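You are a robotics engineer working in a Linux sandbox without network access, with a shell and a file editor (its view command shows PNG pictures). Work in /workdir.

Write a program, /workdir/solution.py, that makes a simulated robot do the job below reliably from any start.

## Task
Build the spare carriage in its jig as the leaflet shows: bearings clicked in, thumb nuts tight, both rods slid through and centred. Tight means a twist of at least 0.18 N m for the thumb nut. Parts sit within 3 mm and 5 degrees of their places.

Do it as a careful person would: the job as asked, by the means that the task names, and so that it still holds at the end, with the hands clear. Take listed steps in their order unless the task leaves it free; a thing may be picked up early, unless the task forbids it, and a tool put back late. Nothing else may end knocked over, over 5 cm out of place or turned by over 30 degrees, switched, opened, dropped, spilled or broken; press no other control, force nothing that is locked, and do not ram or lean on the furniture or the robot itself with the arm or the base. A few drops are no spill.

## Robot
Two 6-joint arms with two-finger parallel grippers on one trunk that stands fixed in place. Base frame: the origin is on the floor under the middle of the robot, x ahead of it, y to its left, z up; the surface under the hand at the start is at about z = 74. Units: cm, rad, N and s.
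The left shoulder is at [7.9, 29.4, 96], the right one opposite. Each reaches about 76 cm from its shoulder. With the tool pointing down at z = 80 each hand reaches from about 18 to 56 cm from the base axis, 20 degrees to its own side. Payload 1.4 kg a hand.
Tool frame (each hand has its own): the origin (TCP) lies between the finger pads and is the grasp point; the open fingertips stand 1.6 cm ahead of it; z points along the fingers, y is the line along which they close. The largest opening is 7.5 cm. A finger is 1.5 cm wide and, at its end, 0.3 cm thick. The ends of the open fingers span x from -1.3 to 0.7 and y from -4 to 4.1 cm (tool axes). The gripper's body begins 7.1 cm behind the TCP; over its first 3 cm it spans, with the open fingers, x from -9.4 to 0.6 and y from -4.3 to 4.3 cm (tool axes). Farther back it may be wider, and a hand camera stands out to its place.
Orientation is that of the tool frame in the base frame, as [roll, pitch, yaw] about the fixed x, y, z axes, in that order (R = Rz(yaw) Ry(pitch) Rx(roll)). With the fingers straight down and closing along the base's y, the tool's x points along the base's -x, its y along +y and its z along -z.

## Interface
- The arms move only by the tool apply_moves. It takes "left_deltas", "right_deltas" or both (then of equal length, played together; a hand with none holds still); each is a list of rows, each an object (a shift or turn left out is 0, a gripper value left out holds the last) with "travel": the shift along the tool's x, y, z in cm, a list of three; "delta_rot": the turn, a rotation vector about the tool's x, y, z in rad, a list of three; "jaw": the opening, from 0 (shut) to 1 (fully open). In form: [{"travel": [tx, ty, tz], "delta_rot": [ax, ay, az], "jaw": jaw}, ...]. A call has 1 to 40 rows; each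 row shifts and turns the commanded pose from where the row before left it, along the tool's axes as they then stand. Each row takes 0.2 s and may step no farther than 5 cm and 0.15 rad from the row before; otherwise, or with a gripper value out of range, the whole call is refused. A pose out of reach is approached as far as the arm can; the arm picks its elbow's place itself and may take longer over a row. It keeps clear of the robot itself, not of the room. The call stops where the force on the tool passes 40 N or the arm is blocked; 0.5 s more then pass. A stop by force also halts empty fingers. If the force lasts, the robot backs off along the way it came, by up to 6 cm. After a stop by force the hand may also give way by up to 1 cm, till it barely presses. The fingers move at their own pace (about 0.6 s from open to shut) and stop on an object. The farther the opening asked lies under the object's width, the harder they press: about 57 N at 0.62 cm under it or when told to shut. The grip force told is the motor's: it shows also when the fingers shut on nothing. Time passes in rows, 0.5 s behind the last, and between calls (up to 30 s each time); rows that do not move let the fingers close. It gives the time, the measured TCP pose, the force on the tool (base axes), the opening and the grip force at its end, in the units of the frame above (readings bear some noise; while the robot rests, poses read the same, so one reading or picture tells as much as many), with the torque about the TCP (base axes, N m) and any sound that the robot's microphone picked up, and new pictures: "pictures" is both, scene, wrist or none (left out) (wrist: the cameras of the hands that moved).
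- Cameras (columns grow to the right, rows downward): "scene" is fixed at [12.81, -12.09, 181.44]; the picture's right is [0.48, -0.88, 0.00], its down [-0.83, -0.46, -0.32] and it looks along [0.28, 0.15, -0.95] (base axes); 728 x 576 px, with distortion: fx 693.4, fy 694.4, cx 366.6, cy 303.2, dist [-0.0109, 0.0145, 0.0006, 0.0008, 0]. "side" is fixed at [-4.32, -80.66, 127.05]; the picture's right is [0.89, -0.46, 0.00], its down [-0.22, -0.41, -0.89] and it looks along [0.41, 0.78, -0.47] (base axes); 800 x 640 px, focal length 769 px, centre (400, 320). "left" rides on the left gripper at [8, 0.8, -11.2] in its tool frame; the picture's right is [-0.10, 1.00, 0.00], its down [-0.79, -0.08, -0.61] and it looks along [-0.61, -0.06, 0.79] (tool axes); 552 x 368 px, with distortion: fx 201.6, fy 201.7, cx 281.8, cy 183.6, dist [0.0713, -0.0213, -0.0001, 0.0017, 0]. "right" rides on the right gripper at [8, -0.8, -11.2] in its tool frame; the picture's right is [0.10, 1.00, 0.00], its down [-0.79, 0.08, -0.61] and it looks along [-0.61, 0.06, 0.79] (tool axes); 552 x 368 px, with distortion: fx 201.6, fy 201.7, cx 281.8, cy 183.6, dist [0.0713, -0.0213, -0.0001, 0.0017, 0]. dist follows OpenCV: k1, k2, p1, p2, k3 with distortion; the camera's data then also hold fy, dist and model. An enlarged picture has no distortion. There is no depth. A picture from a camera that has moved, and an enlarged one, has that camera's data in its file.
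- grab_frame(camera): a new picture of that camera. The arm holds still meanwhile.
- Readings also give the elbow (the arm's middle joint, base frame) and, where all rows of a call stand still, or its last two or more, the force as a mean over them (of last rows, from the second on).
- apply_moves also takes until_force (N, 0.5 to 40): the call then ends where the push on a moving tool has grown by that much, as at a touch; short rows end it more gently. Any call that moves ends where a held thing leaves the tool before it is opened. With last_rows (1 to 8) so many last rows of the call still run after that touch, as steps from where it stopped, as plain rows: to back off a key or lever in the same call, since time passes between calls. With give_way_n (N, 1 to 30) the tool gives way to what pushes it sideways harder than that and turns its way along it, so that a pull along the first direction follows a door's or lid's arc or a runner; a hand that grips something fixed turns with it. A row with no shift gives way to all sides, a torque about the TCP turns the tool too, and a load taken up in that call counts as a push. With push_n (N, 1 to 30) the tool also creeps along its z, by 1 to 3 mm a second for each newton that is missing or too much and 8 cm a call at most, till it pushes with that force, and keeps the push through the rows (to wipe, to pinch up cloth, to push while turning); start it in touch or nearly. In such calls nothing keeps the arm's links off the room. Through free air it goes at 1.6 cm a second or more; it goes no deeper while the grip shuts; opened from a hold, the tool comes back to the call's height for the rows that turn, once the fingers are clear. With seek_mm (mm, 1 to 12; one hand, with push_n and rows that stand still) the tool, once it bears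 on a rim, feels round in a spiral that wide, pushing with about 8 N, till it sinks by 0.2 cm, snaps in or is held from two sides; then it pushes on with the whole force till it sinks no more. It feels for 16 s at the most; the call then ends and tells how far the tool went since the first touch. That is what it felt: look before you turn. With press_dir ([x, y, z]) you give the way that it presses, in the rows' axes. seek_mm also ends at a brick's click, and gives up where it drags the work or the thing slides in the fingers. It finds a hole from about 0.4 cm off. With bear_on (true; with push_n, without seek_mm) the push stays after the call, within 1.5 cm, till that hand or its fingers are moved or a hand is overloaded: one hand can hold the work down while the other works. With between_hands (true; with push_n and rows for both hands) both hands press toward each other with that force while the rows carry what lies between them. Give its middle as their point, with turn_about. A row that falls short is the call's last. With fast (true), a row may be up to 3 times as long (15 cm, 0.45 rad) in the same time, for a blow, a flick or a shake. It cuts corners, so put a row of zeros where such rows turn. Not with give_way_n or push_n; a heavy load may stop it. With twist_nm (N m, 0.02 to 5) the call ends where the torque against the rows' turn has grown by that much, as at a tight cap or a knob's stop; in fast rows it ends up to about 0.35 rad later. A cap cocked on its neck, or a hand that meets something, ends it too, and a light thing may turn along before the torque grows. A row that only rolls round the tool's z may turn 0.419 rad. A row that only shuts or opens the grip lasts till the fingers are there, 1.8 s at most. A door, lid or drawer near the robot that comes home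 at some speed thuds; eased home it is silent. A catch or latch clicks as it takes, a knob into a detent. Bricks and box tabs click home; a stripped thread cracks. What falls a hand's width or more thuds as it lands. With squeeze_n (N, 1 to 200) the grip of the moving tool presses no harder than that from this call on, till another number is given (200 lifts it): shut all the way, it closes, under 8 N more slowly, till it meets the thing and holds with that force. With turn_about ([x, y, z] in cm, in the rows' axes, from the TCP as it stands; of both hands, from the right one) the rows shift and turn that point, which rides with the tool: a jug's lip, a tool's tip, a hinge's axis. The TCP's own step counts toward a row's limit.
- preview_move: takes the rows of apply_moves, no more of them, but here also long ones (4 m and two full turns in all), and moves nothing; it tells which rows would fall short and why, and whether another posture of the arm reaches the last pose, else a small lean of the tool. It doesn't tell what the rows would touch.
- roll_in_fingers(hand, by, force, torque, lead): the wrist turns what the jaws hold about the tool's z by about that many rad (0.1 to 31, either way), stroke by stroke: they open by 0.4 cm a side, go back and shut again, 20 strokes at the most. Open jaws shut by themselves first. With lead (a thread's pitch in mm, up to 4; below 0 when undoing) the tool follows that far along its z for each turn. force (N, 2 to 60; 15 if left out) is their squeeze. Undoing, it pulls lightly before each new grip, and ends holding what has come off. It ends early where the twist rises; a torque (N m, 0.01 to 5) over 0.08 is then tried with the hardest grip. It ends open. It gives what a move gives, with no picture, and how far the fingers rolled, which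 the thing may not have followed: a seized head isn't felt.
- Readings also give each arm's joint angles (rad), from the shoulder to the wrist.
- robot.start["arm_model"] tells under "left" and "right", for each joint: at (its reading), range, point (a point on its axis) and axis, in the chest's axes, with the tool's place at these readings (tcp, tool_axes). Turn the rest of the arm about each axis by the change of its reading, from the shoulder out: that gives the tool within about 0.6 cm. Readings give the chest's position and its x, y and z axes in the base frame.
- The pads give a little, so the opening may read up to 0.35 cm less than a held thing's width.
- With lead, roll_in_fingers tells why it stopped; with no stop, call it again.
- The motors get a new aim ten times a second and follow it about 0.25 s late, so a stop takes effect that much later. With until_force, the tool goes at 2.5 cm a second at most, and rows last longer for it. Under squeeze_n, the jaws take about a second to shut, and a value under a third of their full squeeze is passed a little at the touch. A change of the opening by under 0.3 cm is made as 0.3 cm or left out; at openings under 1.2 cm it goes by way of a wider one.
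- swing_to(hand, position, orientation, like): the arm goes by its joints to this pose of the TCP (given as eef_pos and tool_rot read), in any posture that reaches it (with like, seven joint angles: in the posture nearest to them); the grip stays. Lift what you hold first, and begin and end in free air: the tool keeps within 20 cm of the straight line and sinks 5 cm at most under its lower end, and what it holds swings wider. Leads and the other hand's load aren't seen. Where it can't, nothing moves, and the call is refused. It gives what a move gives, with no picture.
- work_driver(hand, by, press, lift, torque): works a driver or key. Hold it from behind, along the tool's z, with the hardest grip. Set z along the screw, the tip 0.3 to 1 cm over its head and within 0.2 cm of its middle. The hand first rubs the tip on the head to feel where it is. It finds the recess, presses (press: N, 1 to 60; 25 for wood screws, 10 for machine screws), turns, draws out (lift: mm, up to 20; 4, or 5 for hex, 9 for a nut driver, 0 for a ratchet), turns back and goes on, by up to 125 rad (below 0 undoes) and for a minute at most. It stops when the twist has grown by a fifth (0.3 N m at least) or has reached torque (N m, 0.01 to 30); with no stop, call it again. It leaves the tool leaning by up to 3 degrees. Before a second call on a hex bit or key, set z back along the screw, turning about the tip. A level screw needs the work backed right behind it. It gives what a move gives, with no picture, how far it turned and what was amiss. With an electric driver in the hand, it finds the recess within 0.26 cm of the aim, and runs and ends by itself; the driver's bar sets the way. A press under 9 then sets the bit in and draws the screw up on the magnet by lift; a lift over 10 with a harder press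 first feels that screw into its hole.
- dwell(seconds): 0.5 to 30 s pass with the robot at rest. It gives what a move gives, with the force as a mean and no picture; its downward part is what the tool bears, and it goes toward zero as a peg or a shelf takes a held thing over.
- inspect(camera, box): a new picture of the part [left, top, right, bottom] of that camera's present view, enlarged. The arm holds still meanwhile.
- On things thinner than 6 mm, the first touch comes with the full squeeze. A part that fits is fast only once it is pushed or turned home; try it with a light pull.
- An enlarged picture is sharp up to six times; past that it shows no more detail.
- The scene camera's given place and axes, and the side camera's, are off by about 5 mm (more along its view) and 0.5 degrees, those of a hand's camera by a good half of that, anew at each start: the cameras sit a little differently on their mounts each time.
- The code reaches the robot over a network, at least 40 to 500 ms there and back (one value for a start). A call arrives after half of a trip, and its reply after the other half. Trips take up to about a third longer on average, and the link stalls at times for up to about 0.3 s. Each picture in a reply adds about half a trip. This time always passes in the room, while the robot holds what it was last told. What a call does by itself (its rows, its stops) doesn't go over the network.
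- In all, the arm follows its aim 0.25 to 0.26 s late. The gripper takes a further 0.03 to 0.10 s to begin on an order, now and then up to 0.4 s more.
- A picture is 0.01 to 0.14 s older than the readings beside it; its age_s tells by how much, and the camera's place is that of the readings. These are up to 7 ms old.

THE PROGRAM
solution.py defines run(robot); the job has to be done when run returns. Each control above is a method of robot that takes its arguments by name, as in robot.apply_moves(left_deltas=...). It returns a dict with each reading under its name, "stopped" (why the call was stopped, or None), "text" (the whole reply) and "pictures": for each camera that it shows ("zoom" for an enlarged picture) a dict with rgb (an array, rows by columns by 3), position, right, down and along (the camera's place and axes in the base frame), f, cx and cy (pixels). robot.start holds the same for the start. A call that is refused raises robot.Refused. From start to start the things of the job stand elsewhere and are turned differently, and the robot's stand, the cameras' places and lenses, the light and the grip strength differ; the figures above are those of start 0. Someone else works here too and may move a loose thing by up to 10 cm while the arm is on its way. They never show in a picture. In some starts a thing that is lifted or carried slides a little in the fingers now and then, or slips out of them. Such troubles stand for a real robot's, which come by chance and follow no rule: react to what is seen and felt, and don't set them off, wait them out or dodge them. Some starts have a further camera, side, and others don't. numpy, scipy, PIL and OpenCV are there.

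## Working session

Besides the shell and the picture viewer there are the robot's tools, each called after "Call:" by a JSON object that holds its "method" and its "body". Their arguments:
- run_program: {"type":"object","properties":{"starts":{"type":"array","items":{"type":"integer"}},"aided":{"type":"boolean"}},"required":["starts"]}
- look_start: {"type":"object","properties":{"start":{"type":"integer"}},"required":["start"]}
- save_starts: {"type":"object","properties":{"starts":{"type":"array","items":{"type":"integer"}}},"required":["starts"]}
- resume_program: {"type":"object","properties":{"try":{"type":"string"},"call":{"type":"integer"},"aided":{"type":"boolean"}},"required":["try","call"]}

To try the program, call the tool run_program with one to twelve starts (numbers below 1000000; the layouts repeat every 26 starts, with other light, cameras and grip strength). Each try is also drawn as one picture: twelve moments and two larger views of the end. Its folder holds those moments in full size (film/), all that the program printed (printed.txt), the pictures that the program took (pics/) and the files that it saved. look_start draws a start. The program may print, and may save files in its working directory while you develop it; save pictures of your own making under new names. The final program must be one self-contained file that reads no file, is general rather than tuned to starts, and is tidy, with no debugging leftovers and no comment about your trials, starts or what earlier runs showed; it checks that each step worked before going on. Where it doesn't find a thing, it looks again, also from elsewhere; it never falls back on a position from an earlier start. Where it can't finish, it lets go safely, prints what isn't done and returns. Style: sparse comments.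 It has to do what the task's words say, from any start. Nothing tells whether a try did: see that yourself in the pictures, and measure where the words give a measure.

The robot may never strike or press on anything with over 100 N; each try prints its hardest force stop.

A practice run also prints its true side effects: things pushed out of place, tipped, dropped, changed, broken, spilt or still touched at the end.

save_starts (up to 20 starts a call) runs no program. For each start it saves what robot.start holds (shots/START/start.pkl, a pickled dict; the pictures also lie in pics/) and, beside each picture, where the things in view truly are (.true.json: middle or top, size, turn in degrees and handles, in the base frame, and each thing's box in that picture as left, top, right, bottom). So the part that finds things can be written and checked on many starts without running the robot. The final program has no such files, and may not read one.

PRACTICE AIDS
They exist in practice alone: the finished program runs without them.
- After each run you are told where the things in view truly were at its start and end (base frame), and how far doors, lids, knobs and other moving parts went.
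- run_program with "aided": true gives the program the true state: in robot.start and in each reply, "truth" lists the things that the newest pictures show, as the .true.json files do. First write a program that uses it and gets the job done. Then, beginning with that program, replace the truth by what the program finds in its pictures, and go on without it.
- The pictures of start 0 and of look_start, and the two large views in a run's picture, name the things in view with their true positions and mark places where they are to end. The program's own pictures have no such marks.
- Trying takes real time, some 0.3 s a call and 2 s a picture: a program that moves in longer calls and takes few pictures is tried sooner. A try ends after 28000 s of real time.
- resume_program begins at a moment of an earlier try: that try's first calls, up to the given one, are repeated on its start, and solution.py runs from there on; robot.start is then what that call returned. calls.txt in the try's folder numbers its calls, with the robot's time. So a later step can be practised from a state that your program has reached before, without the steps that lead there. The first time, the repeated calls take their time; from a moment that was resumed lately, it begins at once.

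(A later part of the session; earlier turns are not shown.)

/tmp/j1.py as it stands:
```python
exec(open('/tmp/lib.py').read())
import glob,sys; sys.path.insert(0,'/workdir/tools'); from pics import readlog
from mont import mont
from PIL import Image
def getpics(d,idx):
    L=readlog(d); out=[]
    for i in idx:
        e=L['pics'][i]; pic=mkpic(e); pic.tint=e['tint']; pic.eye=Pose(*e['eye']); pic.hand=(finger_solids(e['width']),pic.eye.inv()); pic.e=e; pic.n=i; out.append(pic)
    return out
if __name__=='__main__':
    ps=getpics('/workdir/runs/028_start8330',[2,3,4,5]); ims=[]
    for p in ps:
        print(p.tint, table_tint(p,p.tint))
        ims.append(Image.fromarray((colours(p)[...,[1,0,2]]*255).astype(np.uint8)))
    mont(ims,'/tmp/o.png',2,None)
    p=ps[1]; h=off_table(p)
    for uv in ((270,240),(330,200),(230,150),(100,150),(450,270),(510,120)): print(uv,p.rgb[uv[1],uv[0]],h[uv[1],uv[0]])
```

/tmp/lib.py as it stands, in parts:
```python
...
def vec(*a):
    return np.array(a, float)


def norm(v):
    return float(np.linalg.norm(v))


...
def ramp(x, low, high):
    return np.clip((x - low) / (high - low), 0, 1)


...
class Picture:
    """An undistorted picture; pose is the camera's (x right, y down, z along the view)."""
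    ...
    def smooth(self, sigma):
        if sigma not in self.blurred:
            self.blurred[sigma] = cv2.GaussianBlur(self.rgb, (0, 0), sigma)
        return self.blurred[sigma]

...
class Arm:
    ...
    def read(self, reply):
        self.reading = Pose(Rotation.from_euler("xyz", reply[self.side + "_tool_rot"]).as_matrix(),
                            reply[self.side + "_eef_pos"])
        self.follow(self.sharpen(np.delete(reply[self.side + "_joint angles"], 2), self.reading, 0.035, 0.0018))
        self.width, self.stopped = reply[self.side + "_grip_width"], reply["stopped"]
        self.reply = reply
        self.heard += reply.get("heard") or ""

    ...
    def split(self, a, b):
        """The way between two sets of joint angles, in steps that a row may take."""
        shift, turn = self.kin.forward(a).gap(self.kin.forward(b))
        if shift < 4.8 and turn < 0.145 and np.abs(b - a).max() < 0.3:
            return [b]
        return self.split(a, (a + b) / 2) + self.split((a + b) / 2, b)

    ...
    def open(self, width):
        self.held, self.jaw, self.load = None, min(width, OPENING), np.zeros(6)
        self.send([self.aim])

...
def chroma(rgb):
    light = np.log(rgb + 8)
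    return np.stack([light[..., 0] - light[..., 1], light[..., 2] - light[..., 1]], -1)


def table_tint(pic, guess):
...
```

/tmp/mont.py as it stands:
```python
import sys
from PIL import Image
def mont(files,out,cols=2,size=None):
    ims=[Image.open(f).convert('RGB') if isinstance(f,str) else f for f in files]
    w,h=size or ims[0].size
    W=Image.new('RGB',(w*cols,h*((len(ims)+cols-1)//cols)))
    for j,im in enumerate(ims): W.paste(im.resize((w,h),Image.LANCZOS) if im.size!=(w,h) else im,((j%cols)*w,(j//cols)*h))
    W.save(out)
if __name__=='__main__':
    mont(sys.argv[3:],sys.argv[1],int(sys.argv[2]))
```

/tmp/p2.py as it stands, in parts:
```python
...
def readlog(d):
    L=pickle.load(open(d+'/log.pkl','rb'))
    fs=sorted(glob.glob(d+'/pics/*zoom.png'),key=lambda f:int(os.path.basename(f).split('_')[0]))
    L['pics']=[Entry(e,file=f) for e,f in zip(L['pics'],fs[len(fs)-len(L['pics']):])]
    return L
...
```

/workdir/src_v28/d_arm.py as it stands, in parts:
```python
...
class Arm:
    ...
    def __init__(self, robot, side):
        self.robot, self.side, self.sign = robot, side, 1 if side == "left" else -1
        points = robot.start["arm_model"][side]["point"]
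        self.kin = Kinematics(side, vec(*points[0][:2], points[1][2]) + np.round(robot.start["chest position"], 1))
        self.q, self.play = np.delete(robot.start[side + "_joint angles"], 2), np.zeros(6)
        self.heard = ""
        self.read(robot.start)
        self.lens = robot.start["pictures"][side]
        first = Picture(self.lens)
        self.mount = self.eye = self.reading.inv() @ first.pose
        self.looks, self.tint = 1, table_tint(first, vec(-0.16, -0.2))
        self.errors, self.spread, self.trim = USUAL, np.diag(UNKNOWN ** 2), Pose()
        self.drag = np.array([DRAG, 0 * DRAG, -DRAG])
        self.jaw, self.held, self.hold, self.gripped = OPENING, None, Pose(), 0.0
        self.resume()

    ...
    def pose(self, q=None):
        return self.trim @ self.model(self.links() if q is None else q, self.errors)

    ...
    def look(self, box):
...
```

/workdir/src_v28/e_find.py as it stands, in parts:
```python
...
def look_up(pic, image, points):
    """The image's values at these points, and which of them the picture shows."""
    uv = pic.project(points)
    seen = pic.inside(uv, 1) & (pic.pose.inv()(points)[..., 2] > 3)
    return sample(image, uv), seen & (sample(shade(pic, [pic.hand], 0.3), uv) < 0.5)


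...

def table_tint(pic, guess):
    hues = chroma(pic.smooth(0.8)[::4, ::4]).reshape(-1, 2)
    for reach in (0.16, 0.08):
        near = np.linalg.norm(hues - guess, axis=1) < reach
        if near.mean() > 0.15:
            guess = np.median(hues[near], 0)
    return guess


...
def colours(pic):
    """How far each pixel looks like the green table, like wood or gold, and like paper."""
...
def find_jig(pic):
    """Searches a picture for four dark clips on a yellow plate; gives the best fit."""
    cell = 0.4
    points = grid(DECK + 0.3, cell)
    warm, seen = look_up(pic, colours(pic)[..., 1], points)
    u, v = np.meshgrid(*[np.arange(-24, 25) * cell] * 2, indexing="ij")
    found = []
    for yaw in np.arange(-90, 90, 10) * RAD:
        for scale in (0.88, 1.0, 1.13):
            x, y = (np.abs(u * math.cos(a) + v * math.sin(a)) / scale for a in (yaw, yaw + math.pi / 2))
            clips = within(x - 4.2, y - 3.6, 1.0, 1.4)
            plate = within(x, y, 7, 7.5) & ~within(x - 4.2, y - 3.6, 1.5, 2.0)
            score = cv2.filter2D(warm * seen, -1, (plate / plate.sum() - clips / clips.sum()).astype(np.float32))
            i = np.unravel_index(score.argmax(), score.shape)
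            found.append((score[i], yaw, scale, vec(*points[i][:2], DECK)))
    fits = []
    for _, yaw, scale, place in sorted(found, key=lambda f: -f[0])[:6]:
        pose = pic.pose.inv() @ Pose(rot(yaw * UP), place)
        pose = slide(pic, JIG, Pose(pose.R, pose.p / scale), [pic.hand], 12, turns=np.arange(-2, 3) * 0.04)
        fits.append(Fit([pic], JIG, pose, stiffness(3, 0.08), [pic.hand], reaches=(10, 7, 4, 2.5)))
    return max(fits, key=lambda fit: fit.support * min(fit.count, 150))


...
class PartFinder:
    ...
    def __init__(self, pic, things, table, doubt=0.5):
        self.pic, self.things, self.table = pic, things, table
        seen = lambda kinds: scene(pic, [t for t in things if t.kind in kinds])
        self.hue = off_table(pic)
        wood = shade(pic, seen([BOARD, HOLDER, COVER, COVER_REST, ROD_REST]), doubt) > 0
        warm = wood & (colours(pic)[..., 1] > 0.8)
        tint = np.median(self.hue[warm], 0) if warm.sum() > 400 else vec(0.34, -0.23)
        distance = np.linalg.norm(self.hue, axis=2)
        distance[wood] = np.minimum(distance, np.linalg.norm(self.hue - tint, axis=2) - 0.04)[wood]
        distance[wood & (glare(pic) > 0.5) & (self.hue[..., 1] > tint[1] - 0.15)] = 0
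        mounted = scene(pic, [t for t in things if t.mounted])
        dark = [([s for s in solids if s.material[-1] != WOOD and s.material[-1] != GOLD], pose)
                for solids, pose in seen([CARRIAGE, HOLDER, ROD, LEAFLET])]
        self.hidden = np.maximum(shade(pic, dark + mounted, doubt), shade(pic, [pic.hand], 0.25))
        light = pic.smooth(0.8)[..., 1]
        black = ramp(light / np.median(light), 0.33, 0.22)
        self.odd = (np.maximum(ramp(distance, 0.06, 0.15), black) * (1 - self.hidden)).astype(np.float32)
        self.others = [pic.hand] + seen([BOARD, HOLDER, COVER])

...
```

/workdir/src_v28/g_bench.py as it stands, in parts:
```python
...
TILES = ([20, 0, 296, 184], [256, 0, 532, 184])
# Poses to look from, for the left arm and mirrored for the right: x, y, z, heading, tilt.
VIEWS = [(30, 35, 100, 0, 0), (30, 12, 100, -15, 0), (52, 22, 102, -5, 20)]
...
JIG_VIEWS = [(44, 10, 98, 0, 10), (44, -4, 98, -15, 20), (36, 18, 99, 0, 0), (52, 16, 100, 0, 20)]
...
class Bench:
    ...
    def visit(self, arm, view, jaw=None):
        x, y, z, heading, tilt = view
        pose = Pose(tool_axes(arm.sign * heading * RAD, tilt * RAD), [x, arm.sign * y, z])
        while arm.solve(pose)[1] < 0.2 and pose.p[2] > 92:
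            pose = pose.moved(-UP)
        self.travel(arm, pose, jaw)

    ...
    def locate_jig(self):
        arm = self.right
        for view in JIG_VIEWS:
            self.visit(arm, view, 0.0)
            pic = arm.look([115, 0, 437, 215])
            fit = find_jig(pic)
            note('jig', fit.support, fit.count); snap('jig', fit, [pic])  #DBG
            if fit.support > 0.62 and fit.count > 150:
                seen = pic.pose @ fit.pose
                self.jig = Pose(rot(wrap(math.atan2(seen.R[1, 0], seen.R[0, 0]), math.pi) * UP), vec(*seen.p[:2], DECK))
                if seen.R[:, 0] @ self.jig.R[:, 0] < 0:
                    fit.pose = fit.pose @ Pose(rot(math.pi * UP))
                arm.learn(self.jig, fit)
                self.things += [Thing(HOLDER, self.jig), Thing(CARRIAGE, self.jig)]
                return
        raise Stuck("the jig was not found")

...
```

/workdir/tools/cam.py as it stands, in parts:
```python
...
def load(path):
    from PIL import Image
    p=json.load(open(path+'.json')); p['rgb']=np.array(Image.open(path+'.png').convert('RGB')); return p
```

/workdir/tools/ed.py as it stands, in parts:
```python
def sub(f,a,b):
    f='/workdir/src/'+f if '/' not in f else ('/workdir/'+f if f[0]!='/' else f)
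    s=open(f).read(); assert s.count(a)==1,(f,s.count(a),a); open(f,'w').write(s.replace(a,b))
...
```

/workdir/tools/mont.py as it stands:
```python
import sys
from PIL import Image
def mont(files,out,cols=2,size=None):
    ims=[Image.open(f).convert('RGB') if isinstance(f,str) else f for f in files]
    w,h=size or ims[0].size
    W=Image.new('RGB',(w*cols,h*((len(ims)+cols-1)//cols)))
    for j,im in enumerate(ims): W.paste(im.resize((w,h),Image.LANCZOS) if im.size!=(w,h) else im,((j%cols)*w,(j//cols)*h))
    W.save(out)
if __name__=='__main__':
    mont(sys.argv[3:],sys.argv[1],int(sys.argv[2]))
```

Call:
{"method": "save_starts", "body": {"starts": [8330,9000,9001,9002,9003,9004,9005,9006,9007,9008,9009,9010,9011,9012,9013,9014,9015,9016,9017,9018]}}

```text
shots/8330: start.pkl, pics/000_scene.true.json, pics/000_right.true.json, pics/000_left.true.json, pics/000_side.true.json
shots/9000: start.pkl, pics/000_scene.true.json, pics/000_right.true.json, pics/000_left.true.json, pics/000_side.true.json
shots/9001: start.pkl, pics/000_scene.true.json, pics/000_right.true.json, pics/000_left.true.json, pics/000_side.true.json
shots/9002: start.pkl, pics/000_scene.true.json, pics/000_right.true.json, pics/000_left.true.json, pics/000_side.true.json
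shots/9003: start.pkl, pics/000_scene.true.json, pics/000_right.true.json, pics/000_left.true.json, pics/000_side.true.json
shots/9004: start.pkl, pics/000_scene.true.json, pics/000_right.true.json, pics/000_left.true.json, pics/000_side.true.json
shots/9005: start.pkl, pics/000_scene.true.json, pics/000_right.true.json, pics/000_left.true.json, pics/000_side.true.json
shots/9006: start.pkl, pics/000_scene.true.json, pics/000_right.true.json, pics/000_left.true.json, pics/000_side.true.json
shots/9007: start.pkl, pics/000_scene.true.json, pics/000_right.true.json, pics/000_left.true.json, pics/000_side.true.json
shots/9008: start.pkl, pics/000_scene.true.json, pics/000_right.true.json, pics/000_left.true.json, pics/000_side.true.json
shots/9009: start.pkl, pics/000_scene.true.json, pics/000_right.true.json, pics/000_left.true.json, pics/000_side.true.json
shots/9010: start.pkl, pics/000_scene.true.json, pics/000_right.true.json, pics/000_left.true.json, pics/000_side.true.json
shots/9011: start.pkl, pics/000_scene.true.json, pics/000_right.true.json, pics/000_left.true.json, pics/000_side.true.json
shots/9012: start.pkl, pics/000_scene.true.json, pics/000_right.true.json, pics/000_left.true.json, pics/000_side.true.json
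shots/9013: start.pkl, pics/000_scene.true.json, pics/000_right.true.json, pics/000_left.true.json, pics/000_side.true.json
shots/9014: start.pkl, pics/000_scene.true.json, pics/000_right.true.json, pics/000_left.true.json, pics/000_side.true.json
shots/9015: start.pkl, pics/000_scene.true.json, pics/000_right.true.json, pics/000_left.true.json, pics/000_side.true.json
shots/9016: start.pkl, pics/000_scene.true.json, pics/000_right.true.json, pics/000_left.true.json, pics/000_side.true.json
shots/9017: start.pkl, pics/000_scene.true.json, pics/000_right.true.json, pics/000_left.true.json, pics/000_side.true.json
shots/9018: start.pkl, pics/000_scene.true.json, pics/000_right.true.json, pics/000_left.true.json, pics/000_side.true.json
```

```bash
cd /workdir && cat > /tmp/j3.py <<'E'
exec(open('/tmp/j1.py').read().split("if __name__")[0])
def modes(pic):
    hues=chroma(pic.smooth(0.8)[::4,::4]).reshape(-1,2)
    H,xe,ye=np.histogram2d(hues[:,0],hues[:,1],bins=(80,80),range=((-0.5,0.7),(-0.9,0.3)))
    S=cv2.blur(H,(5,5))*25/len(hues)
    pk=np.argwhere((S==ndimage.maximum_filter(S,9))&(S>0.02))
    return [(round(xe[i]+.0075,2),round(ye[j]+.0075,2),round(S[i,j],2)) for i,j in pk]
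ims=[]
for d in sorted(glob.glob('/workdir/shots/*'),key=lambda s:int(s.split('/')[-1])):
    n=int(d.split('/')[-1])
    S=pickle.load(open(d+'/start.pkl','rb'))
    for side in('left','right'):
        p=Picture(S['pictures'][side]); t=table_tint(p,vec(-0.16,-0.2)); m=modes(p)
        if n==8330 or n>=9000 or norm(t-vec(-.16,-.2))<1e-6: print(n,side,np.round(t,2),[tuple(map(float,x)) for x in m])
        if n==8330 or (norm(t-vec(-.16,-.2))<1e-6 and len(ims)<8): ims.append(Image.fromarray(S['pictures'][side]['rgb']))
mont(ims[:9],'/tmp/o.png',3,(400,267))
E
python3 /tmp/j3.py
```

```text
1 left [-0.16 -0.2 ] [(-0.13, -0.2, 0.13), (0.09, -0.17, 0.29), (0.14, -0.37, 0.15)]
14 right [-0.16 -0.2 ] [(-0.04, -0.35, 0.23), (0.0, -0.02, 0.08), (0.02, -0.02, 0.08), (0.03, -0.02, 0.08), (0.17, -0.28, 0.18), (0.23, -0.47, 0.15)]
53 left [-0.16 -0.2 ] [(-0.1, -0.23, 0.13), (0.12, -0.2, 0.33), (0.17, -0.37, 0.13)]
242 right [-0.16 -0.2 ] [(-0.03, -0.35, 0.3), (0.02, -0.02, 0.08), (0.18, -0.25, 0.12), (0.26, -0.47, 0.13)]
269 right [-0.16 -0.2 ] [(-0.06, -0.34, 0.21), (0.02, -0.02, 0.08), (0.03, -0.02, 0.08), (0.17, -0.28, 0.23), (0.23, -0.47, 0.13)]
8330 left [-0.18 -0.2 ] [(-0.18, -0.2, 0.13), (-0.01, -0.02, 0.21), (0.03, -0.16, 0.27), (0.11, -0.34, 0.13)]
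8330 right [-0.16 -0.2 ] [(0.03, -0.02, 0.08), (0.05, -0.34, 0.18), (0.26, -0.29, 0.22), (0.3, -0.47, 0.14)]
9000 left [-0.18 -0.21] [(-0.18, -0.22, 0.3), (0.02, -0.1, 0.15), (0.09, -0.35, 0.13)]
9000 right [-0.17 -0.24] [(-0.16, -0.23, 0.29), (0.02, -0.02, 0.09), (0.05, -0.19, 0.16), (0.11, -0.38, 0.1)]
9001 left [-0.18 -0.2 ] [(-0.18, -0.2, 0.16), (0.03, -0.17, 0.26), (0.09, -0.35, 0.12)]
9001 right [-0.17 -0.22] [(-0.16, -0.22, 0.25), (0.02, -0.02, 0.13), (0.03, -0.11, 0.13), (0.12, -0.35, 0.15)]
9002 left [-0.05 -0.27] [(-0.04, -0.28, 0.3), (0.02, -0.02, 0.08), (0.03, -0.02, 0.08), (0.15, -0.17, 0.13), (0.24, -0.43, 0.17)]
9002 right [-0.18 -0.24] [(-0.18, -0.23, 0.28), (0.0, -0.02, 0.1), (0.06, -0.17, 0.14), (0.12, -0.37, 0.14)]
9003 left [-0.13 -0.21] [(-0.12, -0.22, 0.16), (0.09, -0.19, 0.27), (0.15, -0.35, 0.14)]
9003 right [-0.1 -0.3] [(-0.1, -0.29, 0.27), (0.02, -0.02, 0.08), (0.03, -0.02, 0.08), (0.11, -0.19, 0.15), (0.18, -0.41, 0.15)]
9004 left [-0.13 -0.25] [(-0.12, -0.25, 0.33), (0.0, -0.02, 0.08), (0.08, -0.13, 0.14), (0.17, -0.4, 0.15)]
9004 right [-0.07 -0.3 ] [(-0.06, -0.29, 0.32), (0.02, -0.02, 0.08), (0.17, -0.23, 0.13), (0.21, -0.41, 0.14)]
9005 left [-0.13 -0.26] [(-0.12, -0.26, 0.26), (0.02, -0.02, 0.08), (0.03, -0.02, 0.08), (0.08, -0.23, 0.15), (0.15, -0.41, 0.16)]
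9005 right [-0.12 -0.29] [(-0.1, -0.29, 0.16), (0.0, -0.02, 0.08), (0.02, -0.02, 0.08), (0.03, -0.02, 0.08), (0.12, -0.28, 0.22), (0.17, -0.44, 0.12)]
9006 left [-0.14 -0.24] [(-0.13, -0.23, 0.12), (0.08, -0.2, 0.29), (0.17, -0.38, 0.11)]
9006 right [-0.15 -0.26] [(-0.15, -0.26, 0.18), (0.08, -0.22, 0.2), (0.12, -0.4, 0.14)]
9007 left [-0.09 -0.27] [(-0.09, -0.28, 0.14), (0.12, -0.22, 0.31), (0.18, -0.4, 0.09)]
9007 right [-0.13 -0.27] [(-0.12, -0.28, 0.25), (0.03, -0.02, 0.08), (0.09, -0.2, 0.2), (0.15, -0.4, 0.12)]
9008 left [-0.14 -0.23] [(-0.13, -0.23, 0.17), (0.08, -0.2, 0.28), (0.14, -0.37, 0.13)]
9008 right [-0.14 -0.29] [(-0.13, -0.29, 0.28), (0.0, -0.02, 0.08), (0.02, -0.02, 0.08), (0.03, -0.02, 0.08), (0.08, -0.23, 0.14), (0.14, -0.41, 0.17)]
9009 left [-0.14 -0.23] [(-0.15, -0.22, 0.2), (0.08, -0.2, 0.22), (0.15, -0.37, 0.14)]
9009 right [-0.15 -0.26] [(-0.15, -0.25, 0.31), (0.02, -0.02, 0.09), (0.03, -0.02, 0.09), (0.06, -0.16, 0.12), (0.15, -0.4, 0.12)]
9010 left [-0.16 -0.24] [(-0.16, -0.25, 0.14), (0.06, -0.2, 0.31), (0.11, -0.37, 0.12)]
9010 right [-0.1  -0.29] [(-0.09, -0.29, 0.23), (0.0, -0.02, 0.08), (0.02, -0.02, 0.08), (0.03, -0.02, 0.08), (0.14, -0.25, 0.15), (0.17, -0.41, 0.15)]
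9011 left [-0.16 -0.23] [(-0.15, -0.23, 0.29), (0.03, -0.11, 0.15), (0.12, -0.38, 0.16)]
9011 right [-0.13 -0.26] [(-0.12, -0.25, 0.2), (0.02, -0.02, 0.08), (0.03, -0.02, 0.08), (0.06, -0.17, 0.11), (0.15, -0.43, 0.15), (0.17, -0.43, 0.15)]
9012 left [-0.15 -0.26] [(-0.13, -0.26, 0.19), (0.03, -0.11, 0.17), (0.08, -0.23, 0.24), (0.14, -0.4, 0.12)]
9012 right [-0.09 -0.31] [(-0.07, -0.29, 0.34), (0.0, -0.02, 0.08), (0.11, -0.19, 0.12), (0.2, -0.44, 0.14)]
9013 left [-0.1  -0.26] [(-0.09, -0.28, 0.33), (0.0, -0.02, 0.08), (0.09, -0.14, 0.15), (0.18, -0.41, 0.15)]
9013 right [-0.13 -0.28] [(-0.12, -0.28, 0.29), (0.02, -0.02, 0.08), (0.03, -0.02, 0.08), (0.09, -0.22, 0.14), (0.15, -0.4, 0.12)]
9014 left [-0.11 -0.23] [(-0.1, -0.23, 0.15), (0.11, -0.2, 0.28), (0.17, -0.37, 0.13), (0.18, -0.37, 0.13)]
9014 right [-0.11 -0.24] [(-0.1, -0.25, 0.27), (0.11, -0.19, 0.13), (0.17, -0.37, 0.16)]
9015 left [-0.13 -0.21] [(-0.12, -0.22, 0.33), (0.08, -0.1, 0.1), (0.15, -0.37, 0.13)]
9015 right [-0.14 -0.22] [(-0.13, -0.23, 0.3), (0.03, -0.02, 0.12), (0.09, -0.17, 0.13), (0.14, -0.35, 0.14)]
9016 left [-0.16 -0.23] [(-0.16, -0.23, 0.17), (0.06, -0.2, 0.29), (0.12, -0.37, 0.14)]
9016 right [-0.14 -0.25] [(-0.13, -0.25, 0.28), (0.05, -0.1, 0.12), (0.06, -0.19, 0.14), (0.14, -0.38, 0.14)]
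9017 left [-0.07 -0.26] [(-0.07, -0.26, 0.3), (0.02, -0.02, 0.08), (0.12, -0.14, 0.14), (0.21, -0.41, 0.15)]
9017 right [-0.1  -0.29] [(-0.09, -0.29, 0.35), (0.0, -0.02, 0.08), (0.02, -0.02, 0.08), (0.12, -0.19, 0.11), (0.2, -0.41, 0.14)]
9018 left [-0.13 -0.3 ] [(-0.12, -0.31, 0.28), (0.02, -0.02, 0.08), (0.03, -0.02, 0.08), (0.06, -0.19, 0.13), (0.15, -0.44, 0.11)]
9018 right [-0.13 -0.28] [(-0.12, -0.28, 0.22), (0.02, -0.02, 0.08), (0.03, -0.02, 0.08), (0.09, -0.22, 0.16), (0.15, -0.41, 0.11)]
```

View /tmp/o.png

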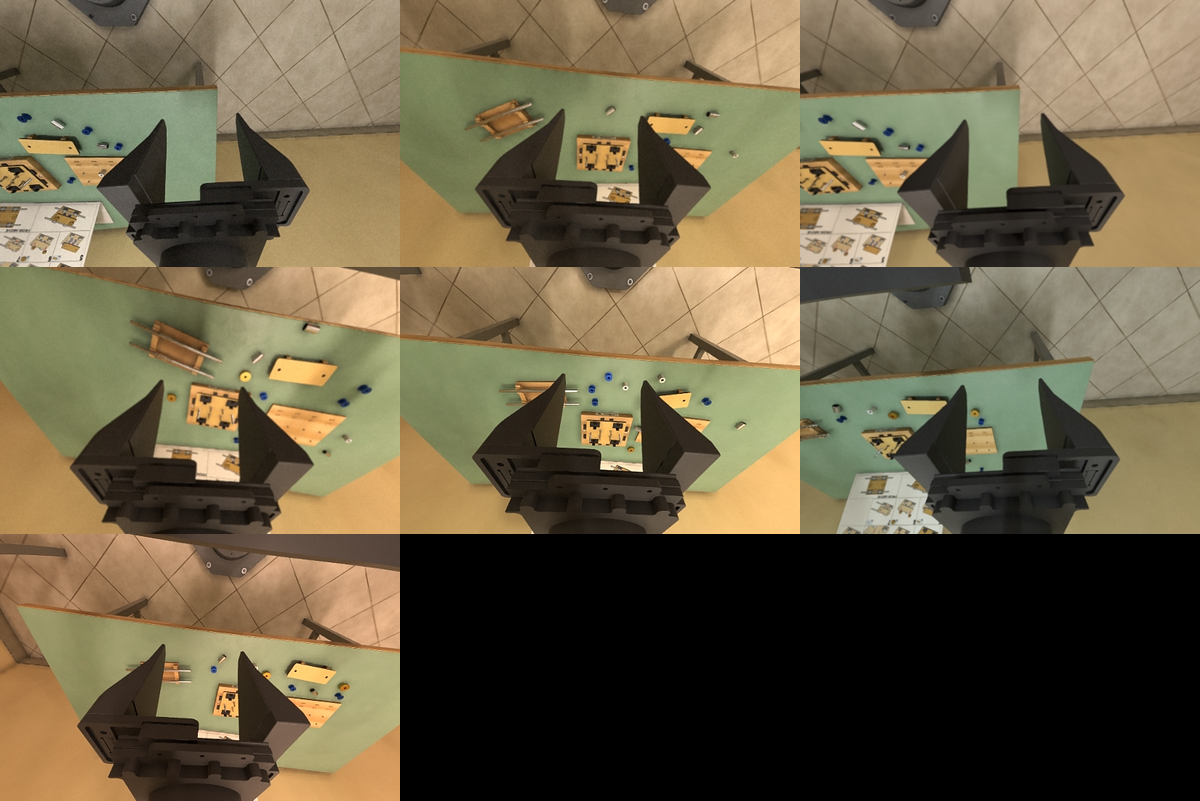

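```bash
cd /workdir && cat > /tmp/e.py <<'E'
import sys; sys.path.insert(0,'/workdir/tools')
from ed import *
sub('src/e_find.py','''def table_tint(pic, guess):
    hues = chroma(pic.smooth(0.8)[::4, ::4]).reshape(-1, 2)
''','''def table_tint(pic, guess=None):
    """The table's hue in this picture; with no guess, it is sought from the greenest pixels."""
    hues = chroma(pic.smooth(0.8)[::4, ::4]).reshape(-1, 2)
    if guess is None:
        guess = np.median(hues[np.argsort(hues @ (1, 0.5))[:len(hues) // 10]], 0)
''')
sub('src/d_arm.py','table_tint(first, vec(-0.16, -0.2))','table_tint(first)')
sub('src/e_find.py','''    warm, seen = look_up(pic, colours(pic)[..., 1], points)
    u, v = np.meshgrid(*[np.arange(-24''','''    light = pic.smooth(0.8)[..., 1]
    warm, seen = look_up(pic, colours(pic)[..., 1] * ramp(light / np.median(light), 0.45, 0.7), points)
    u, v = np.meshgrid(*[np.arange(-24''')
sub('src/g_bench.py','''        arm = self.right
        for view in JIG_VIEWS:
            self.visit(arm, view, 0.0)
            pic = arm.look([115, 0, 437, 215])
''','''        for box, arm, view in itertools.product(JIG_TILES, self.arms, JIG_VIEWS):
            self.visit(arm, view, 0.0)
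            pic = arm.look(box)
''')
sub('src/g_bench.py','''# Poses to look''','''JIG_TILES = ([115, 0, 437, 215], *TILES)
# Poses to look''')
E
python3 /tmp/e.py && ./mk.sh exp/full1.py >/dev/null; cat > /tmp/j4.py <<'E'
exec(open('/tmp/j1.py').read().split("if __name__")[0])
exec(open('/tmp/j3.py').read().split("ims=[]")[0].split("\n",1)[1])
worst=[]
for d in sorted(glob.glob('/workdir/shots/*'),key=lambda s:int(s.split('/')[-1])):
    n=int(d.split('/')[-1]); S=pickle.load(open(d+'/start.pkl','rb'))
    for side in('left','right'):
        p=Picture(S['pictures'][side]); t=table_tint(p); m=min(modes(p),key=lambda m:m[0]+.5*m[1]); worst.append((norm(t-m[:2]),n,side,t,m))
for w in sorted(worst,key=lambda w:-w[0])[:5]: print(w)
S=pickle.load(open('/workdir/shots/8330/start.pkl','rb')); T=table_tint(Picture(S['pictures']['right']))
for p in getpics('/workdir/runs/028_start8330',[2,3,4,5]):
    p.tint=T; f=find_jig(p); print(p.n,f.support,f.count,(p.pose@f.pose).p)
import time
for d in sorted(glob.glob('/workdir/runs/02[1-8]*')):
    try: L=readlog(d)
    except Exception: continue
    idx=[i for i,e in enumerate(L['pics'][:8]) if any(f['tag']=='jig' for f in e['fits'])]
    if not idx: continue
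    s=d.split('/')[-1]
    for p in getpics(d,idx):
        f=find_jig(p); s+=' %.2f>%.2f(%d)'%(p.e['fits'][0]['support'],f.support,f.count)
    print(s,end=' | ')
E
python3 /tmp/j4.py
```

```text
(0.02496334390646732, 9012, 'right', array([-0.09, -0.31], dtype=float32), (np.float64(-0.07), np.float64(-0.29), np.float64(0.34)))
(0.024199369857179704, 16, 'left', array([-0.12, -0.21], dtype=float32), (np.float64(-0.1), np.float64(-0.22), np.float64(0.32)))
(0.02358196079505845, 8330, 'right', array([ 0.03, -0.33], dtype=float32), (np.float64(0.05), np.float64(-0.34), np.float64(0.18)))
(0.02008648690602086, 431, 'right', array([-0.12, -0.3 ], dtype=float32), (np.float64(-0.1), np.float64(-0.31), np.float64(0.23)))
(0.019935760572030913, 9013, 'left', array([-0.1 , -0.26], dtype=float32), (np.float64(-0.09), np.float64(-0.28), np.float64(0.33)))
2 0.8369565217391305 368 [59.89  6.17 77.04]
3 0.9269406392694064 438 [59.16  7.19 77.52]
4 0.7627118644067796 118 [61.42  7.3  75.1 ]
5 0.8228228228228228 333 [60.91  5.86 77.02]
021_start3120 0.92>0.93(502) | 021_start3121 0.91>0.92(450) | 021_start3122 0.91>0.91(533) | 021_start3123 0.90>0.90(444) | 021_start3125 0.88>0.89(438) | 021_start3126 0.91>0.90(420) | 021_start3129 0.92>0.92(384) | 021_start3130 0.82>0.82(362) | 021_start3132 0.92>0.93(494) | 021_start3136 0.91>0.92(464) | 021_start3138 0.89>0.89(495) | 021_start3144 0.92>0.92(492) | 022_start4162 0.90>0.91(533) | 022_start4163 0.91>0.91(427) | 022_start4165 0.90>0.90(441) | 022_start4169 0.91>0.91(382) | 022_start4170 0.83>0.83(362) | 022_start4171 0.91>0.90(372) | 022_start4176 0.91>0.91(472) | 022_start4178 0.93>0.93(502) | 022_start4182 0.83>0.83(401) | 023_start5200 0.91>0.91(502) | 023_start5201 0.90>0.90(441) | 023_start5203 0.91>0.90(425) | 023_start5205 0.90>0.89(433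) | 023_start5206 0.89>0.89(412) | 023_start5209 0.89>0.90(385) | 023_start5210 0.84>0.84(363) | 023_start5211 0.89>0.89(384) | 023_start5214 0.90>0.90(416) | 023_start5219 0.85>0.83(423) | 023_start5222 0.82>0.83(404) | 023_start5225 0.90>0.90(413) | 026_start6242 0.92>0.92(539) | 026_start6244 0.93>0.93(470) | 026_start6247 0.91>0.91(416) | 026_start6248 0.91>0.91(473) | 026_start6252 0.92>0.92(498) | 026_start6253 0.91>0.91(473) | 026_start6255 0.90>0.91(482) | 026_start6257 0.91>0.92(472) | 026_start6260 0.90>0.90(469) | 026_start6261 0.91>0.90(480) | 026_start6263 0.92>0.92(458) | 026_start6264 0.91>0.91(513) | 027_start6242 0.94>0.94(545) | 027_start6260 0.90>0.90(461) | 027_start7280 0.91>0.92(500) | 027_start7281 0.91>0.91(449) | 027_start7283 0.90>0.90(442) | 027_start7285 0.90>0.90(452) | 027_start7289 0.91>0.92(394) | 027_start7290 0.83>0.83(356) | 027_start7291 0.91>0.91(367) | 027_start7294 0.91>0.91(423) | 027_start7296 0.90>0.90(450) | 027_start7301 0.91>0.91(484) | 028_start7289 0.92>0.93(387) | 028_start7290 0.82>0.82(352) | 028_start7291 0.90>0.90(358) | 028_start8329 0.92>0.92(385) | 028_start8330 0.17>0.84(368) 0.43>0.92(413) 0.18>0.27(274) 0.23>0.82(335) | 028_start8331 0.90>0.91(366) | 
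```

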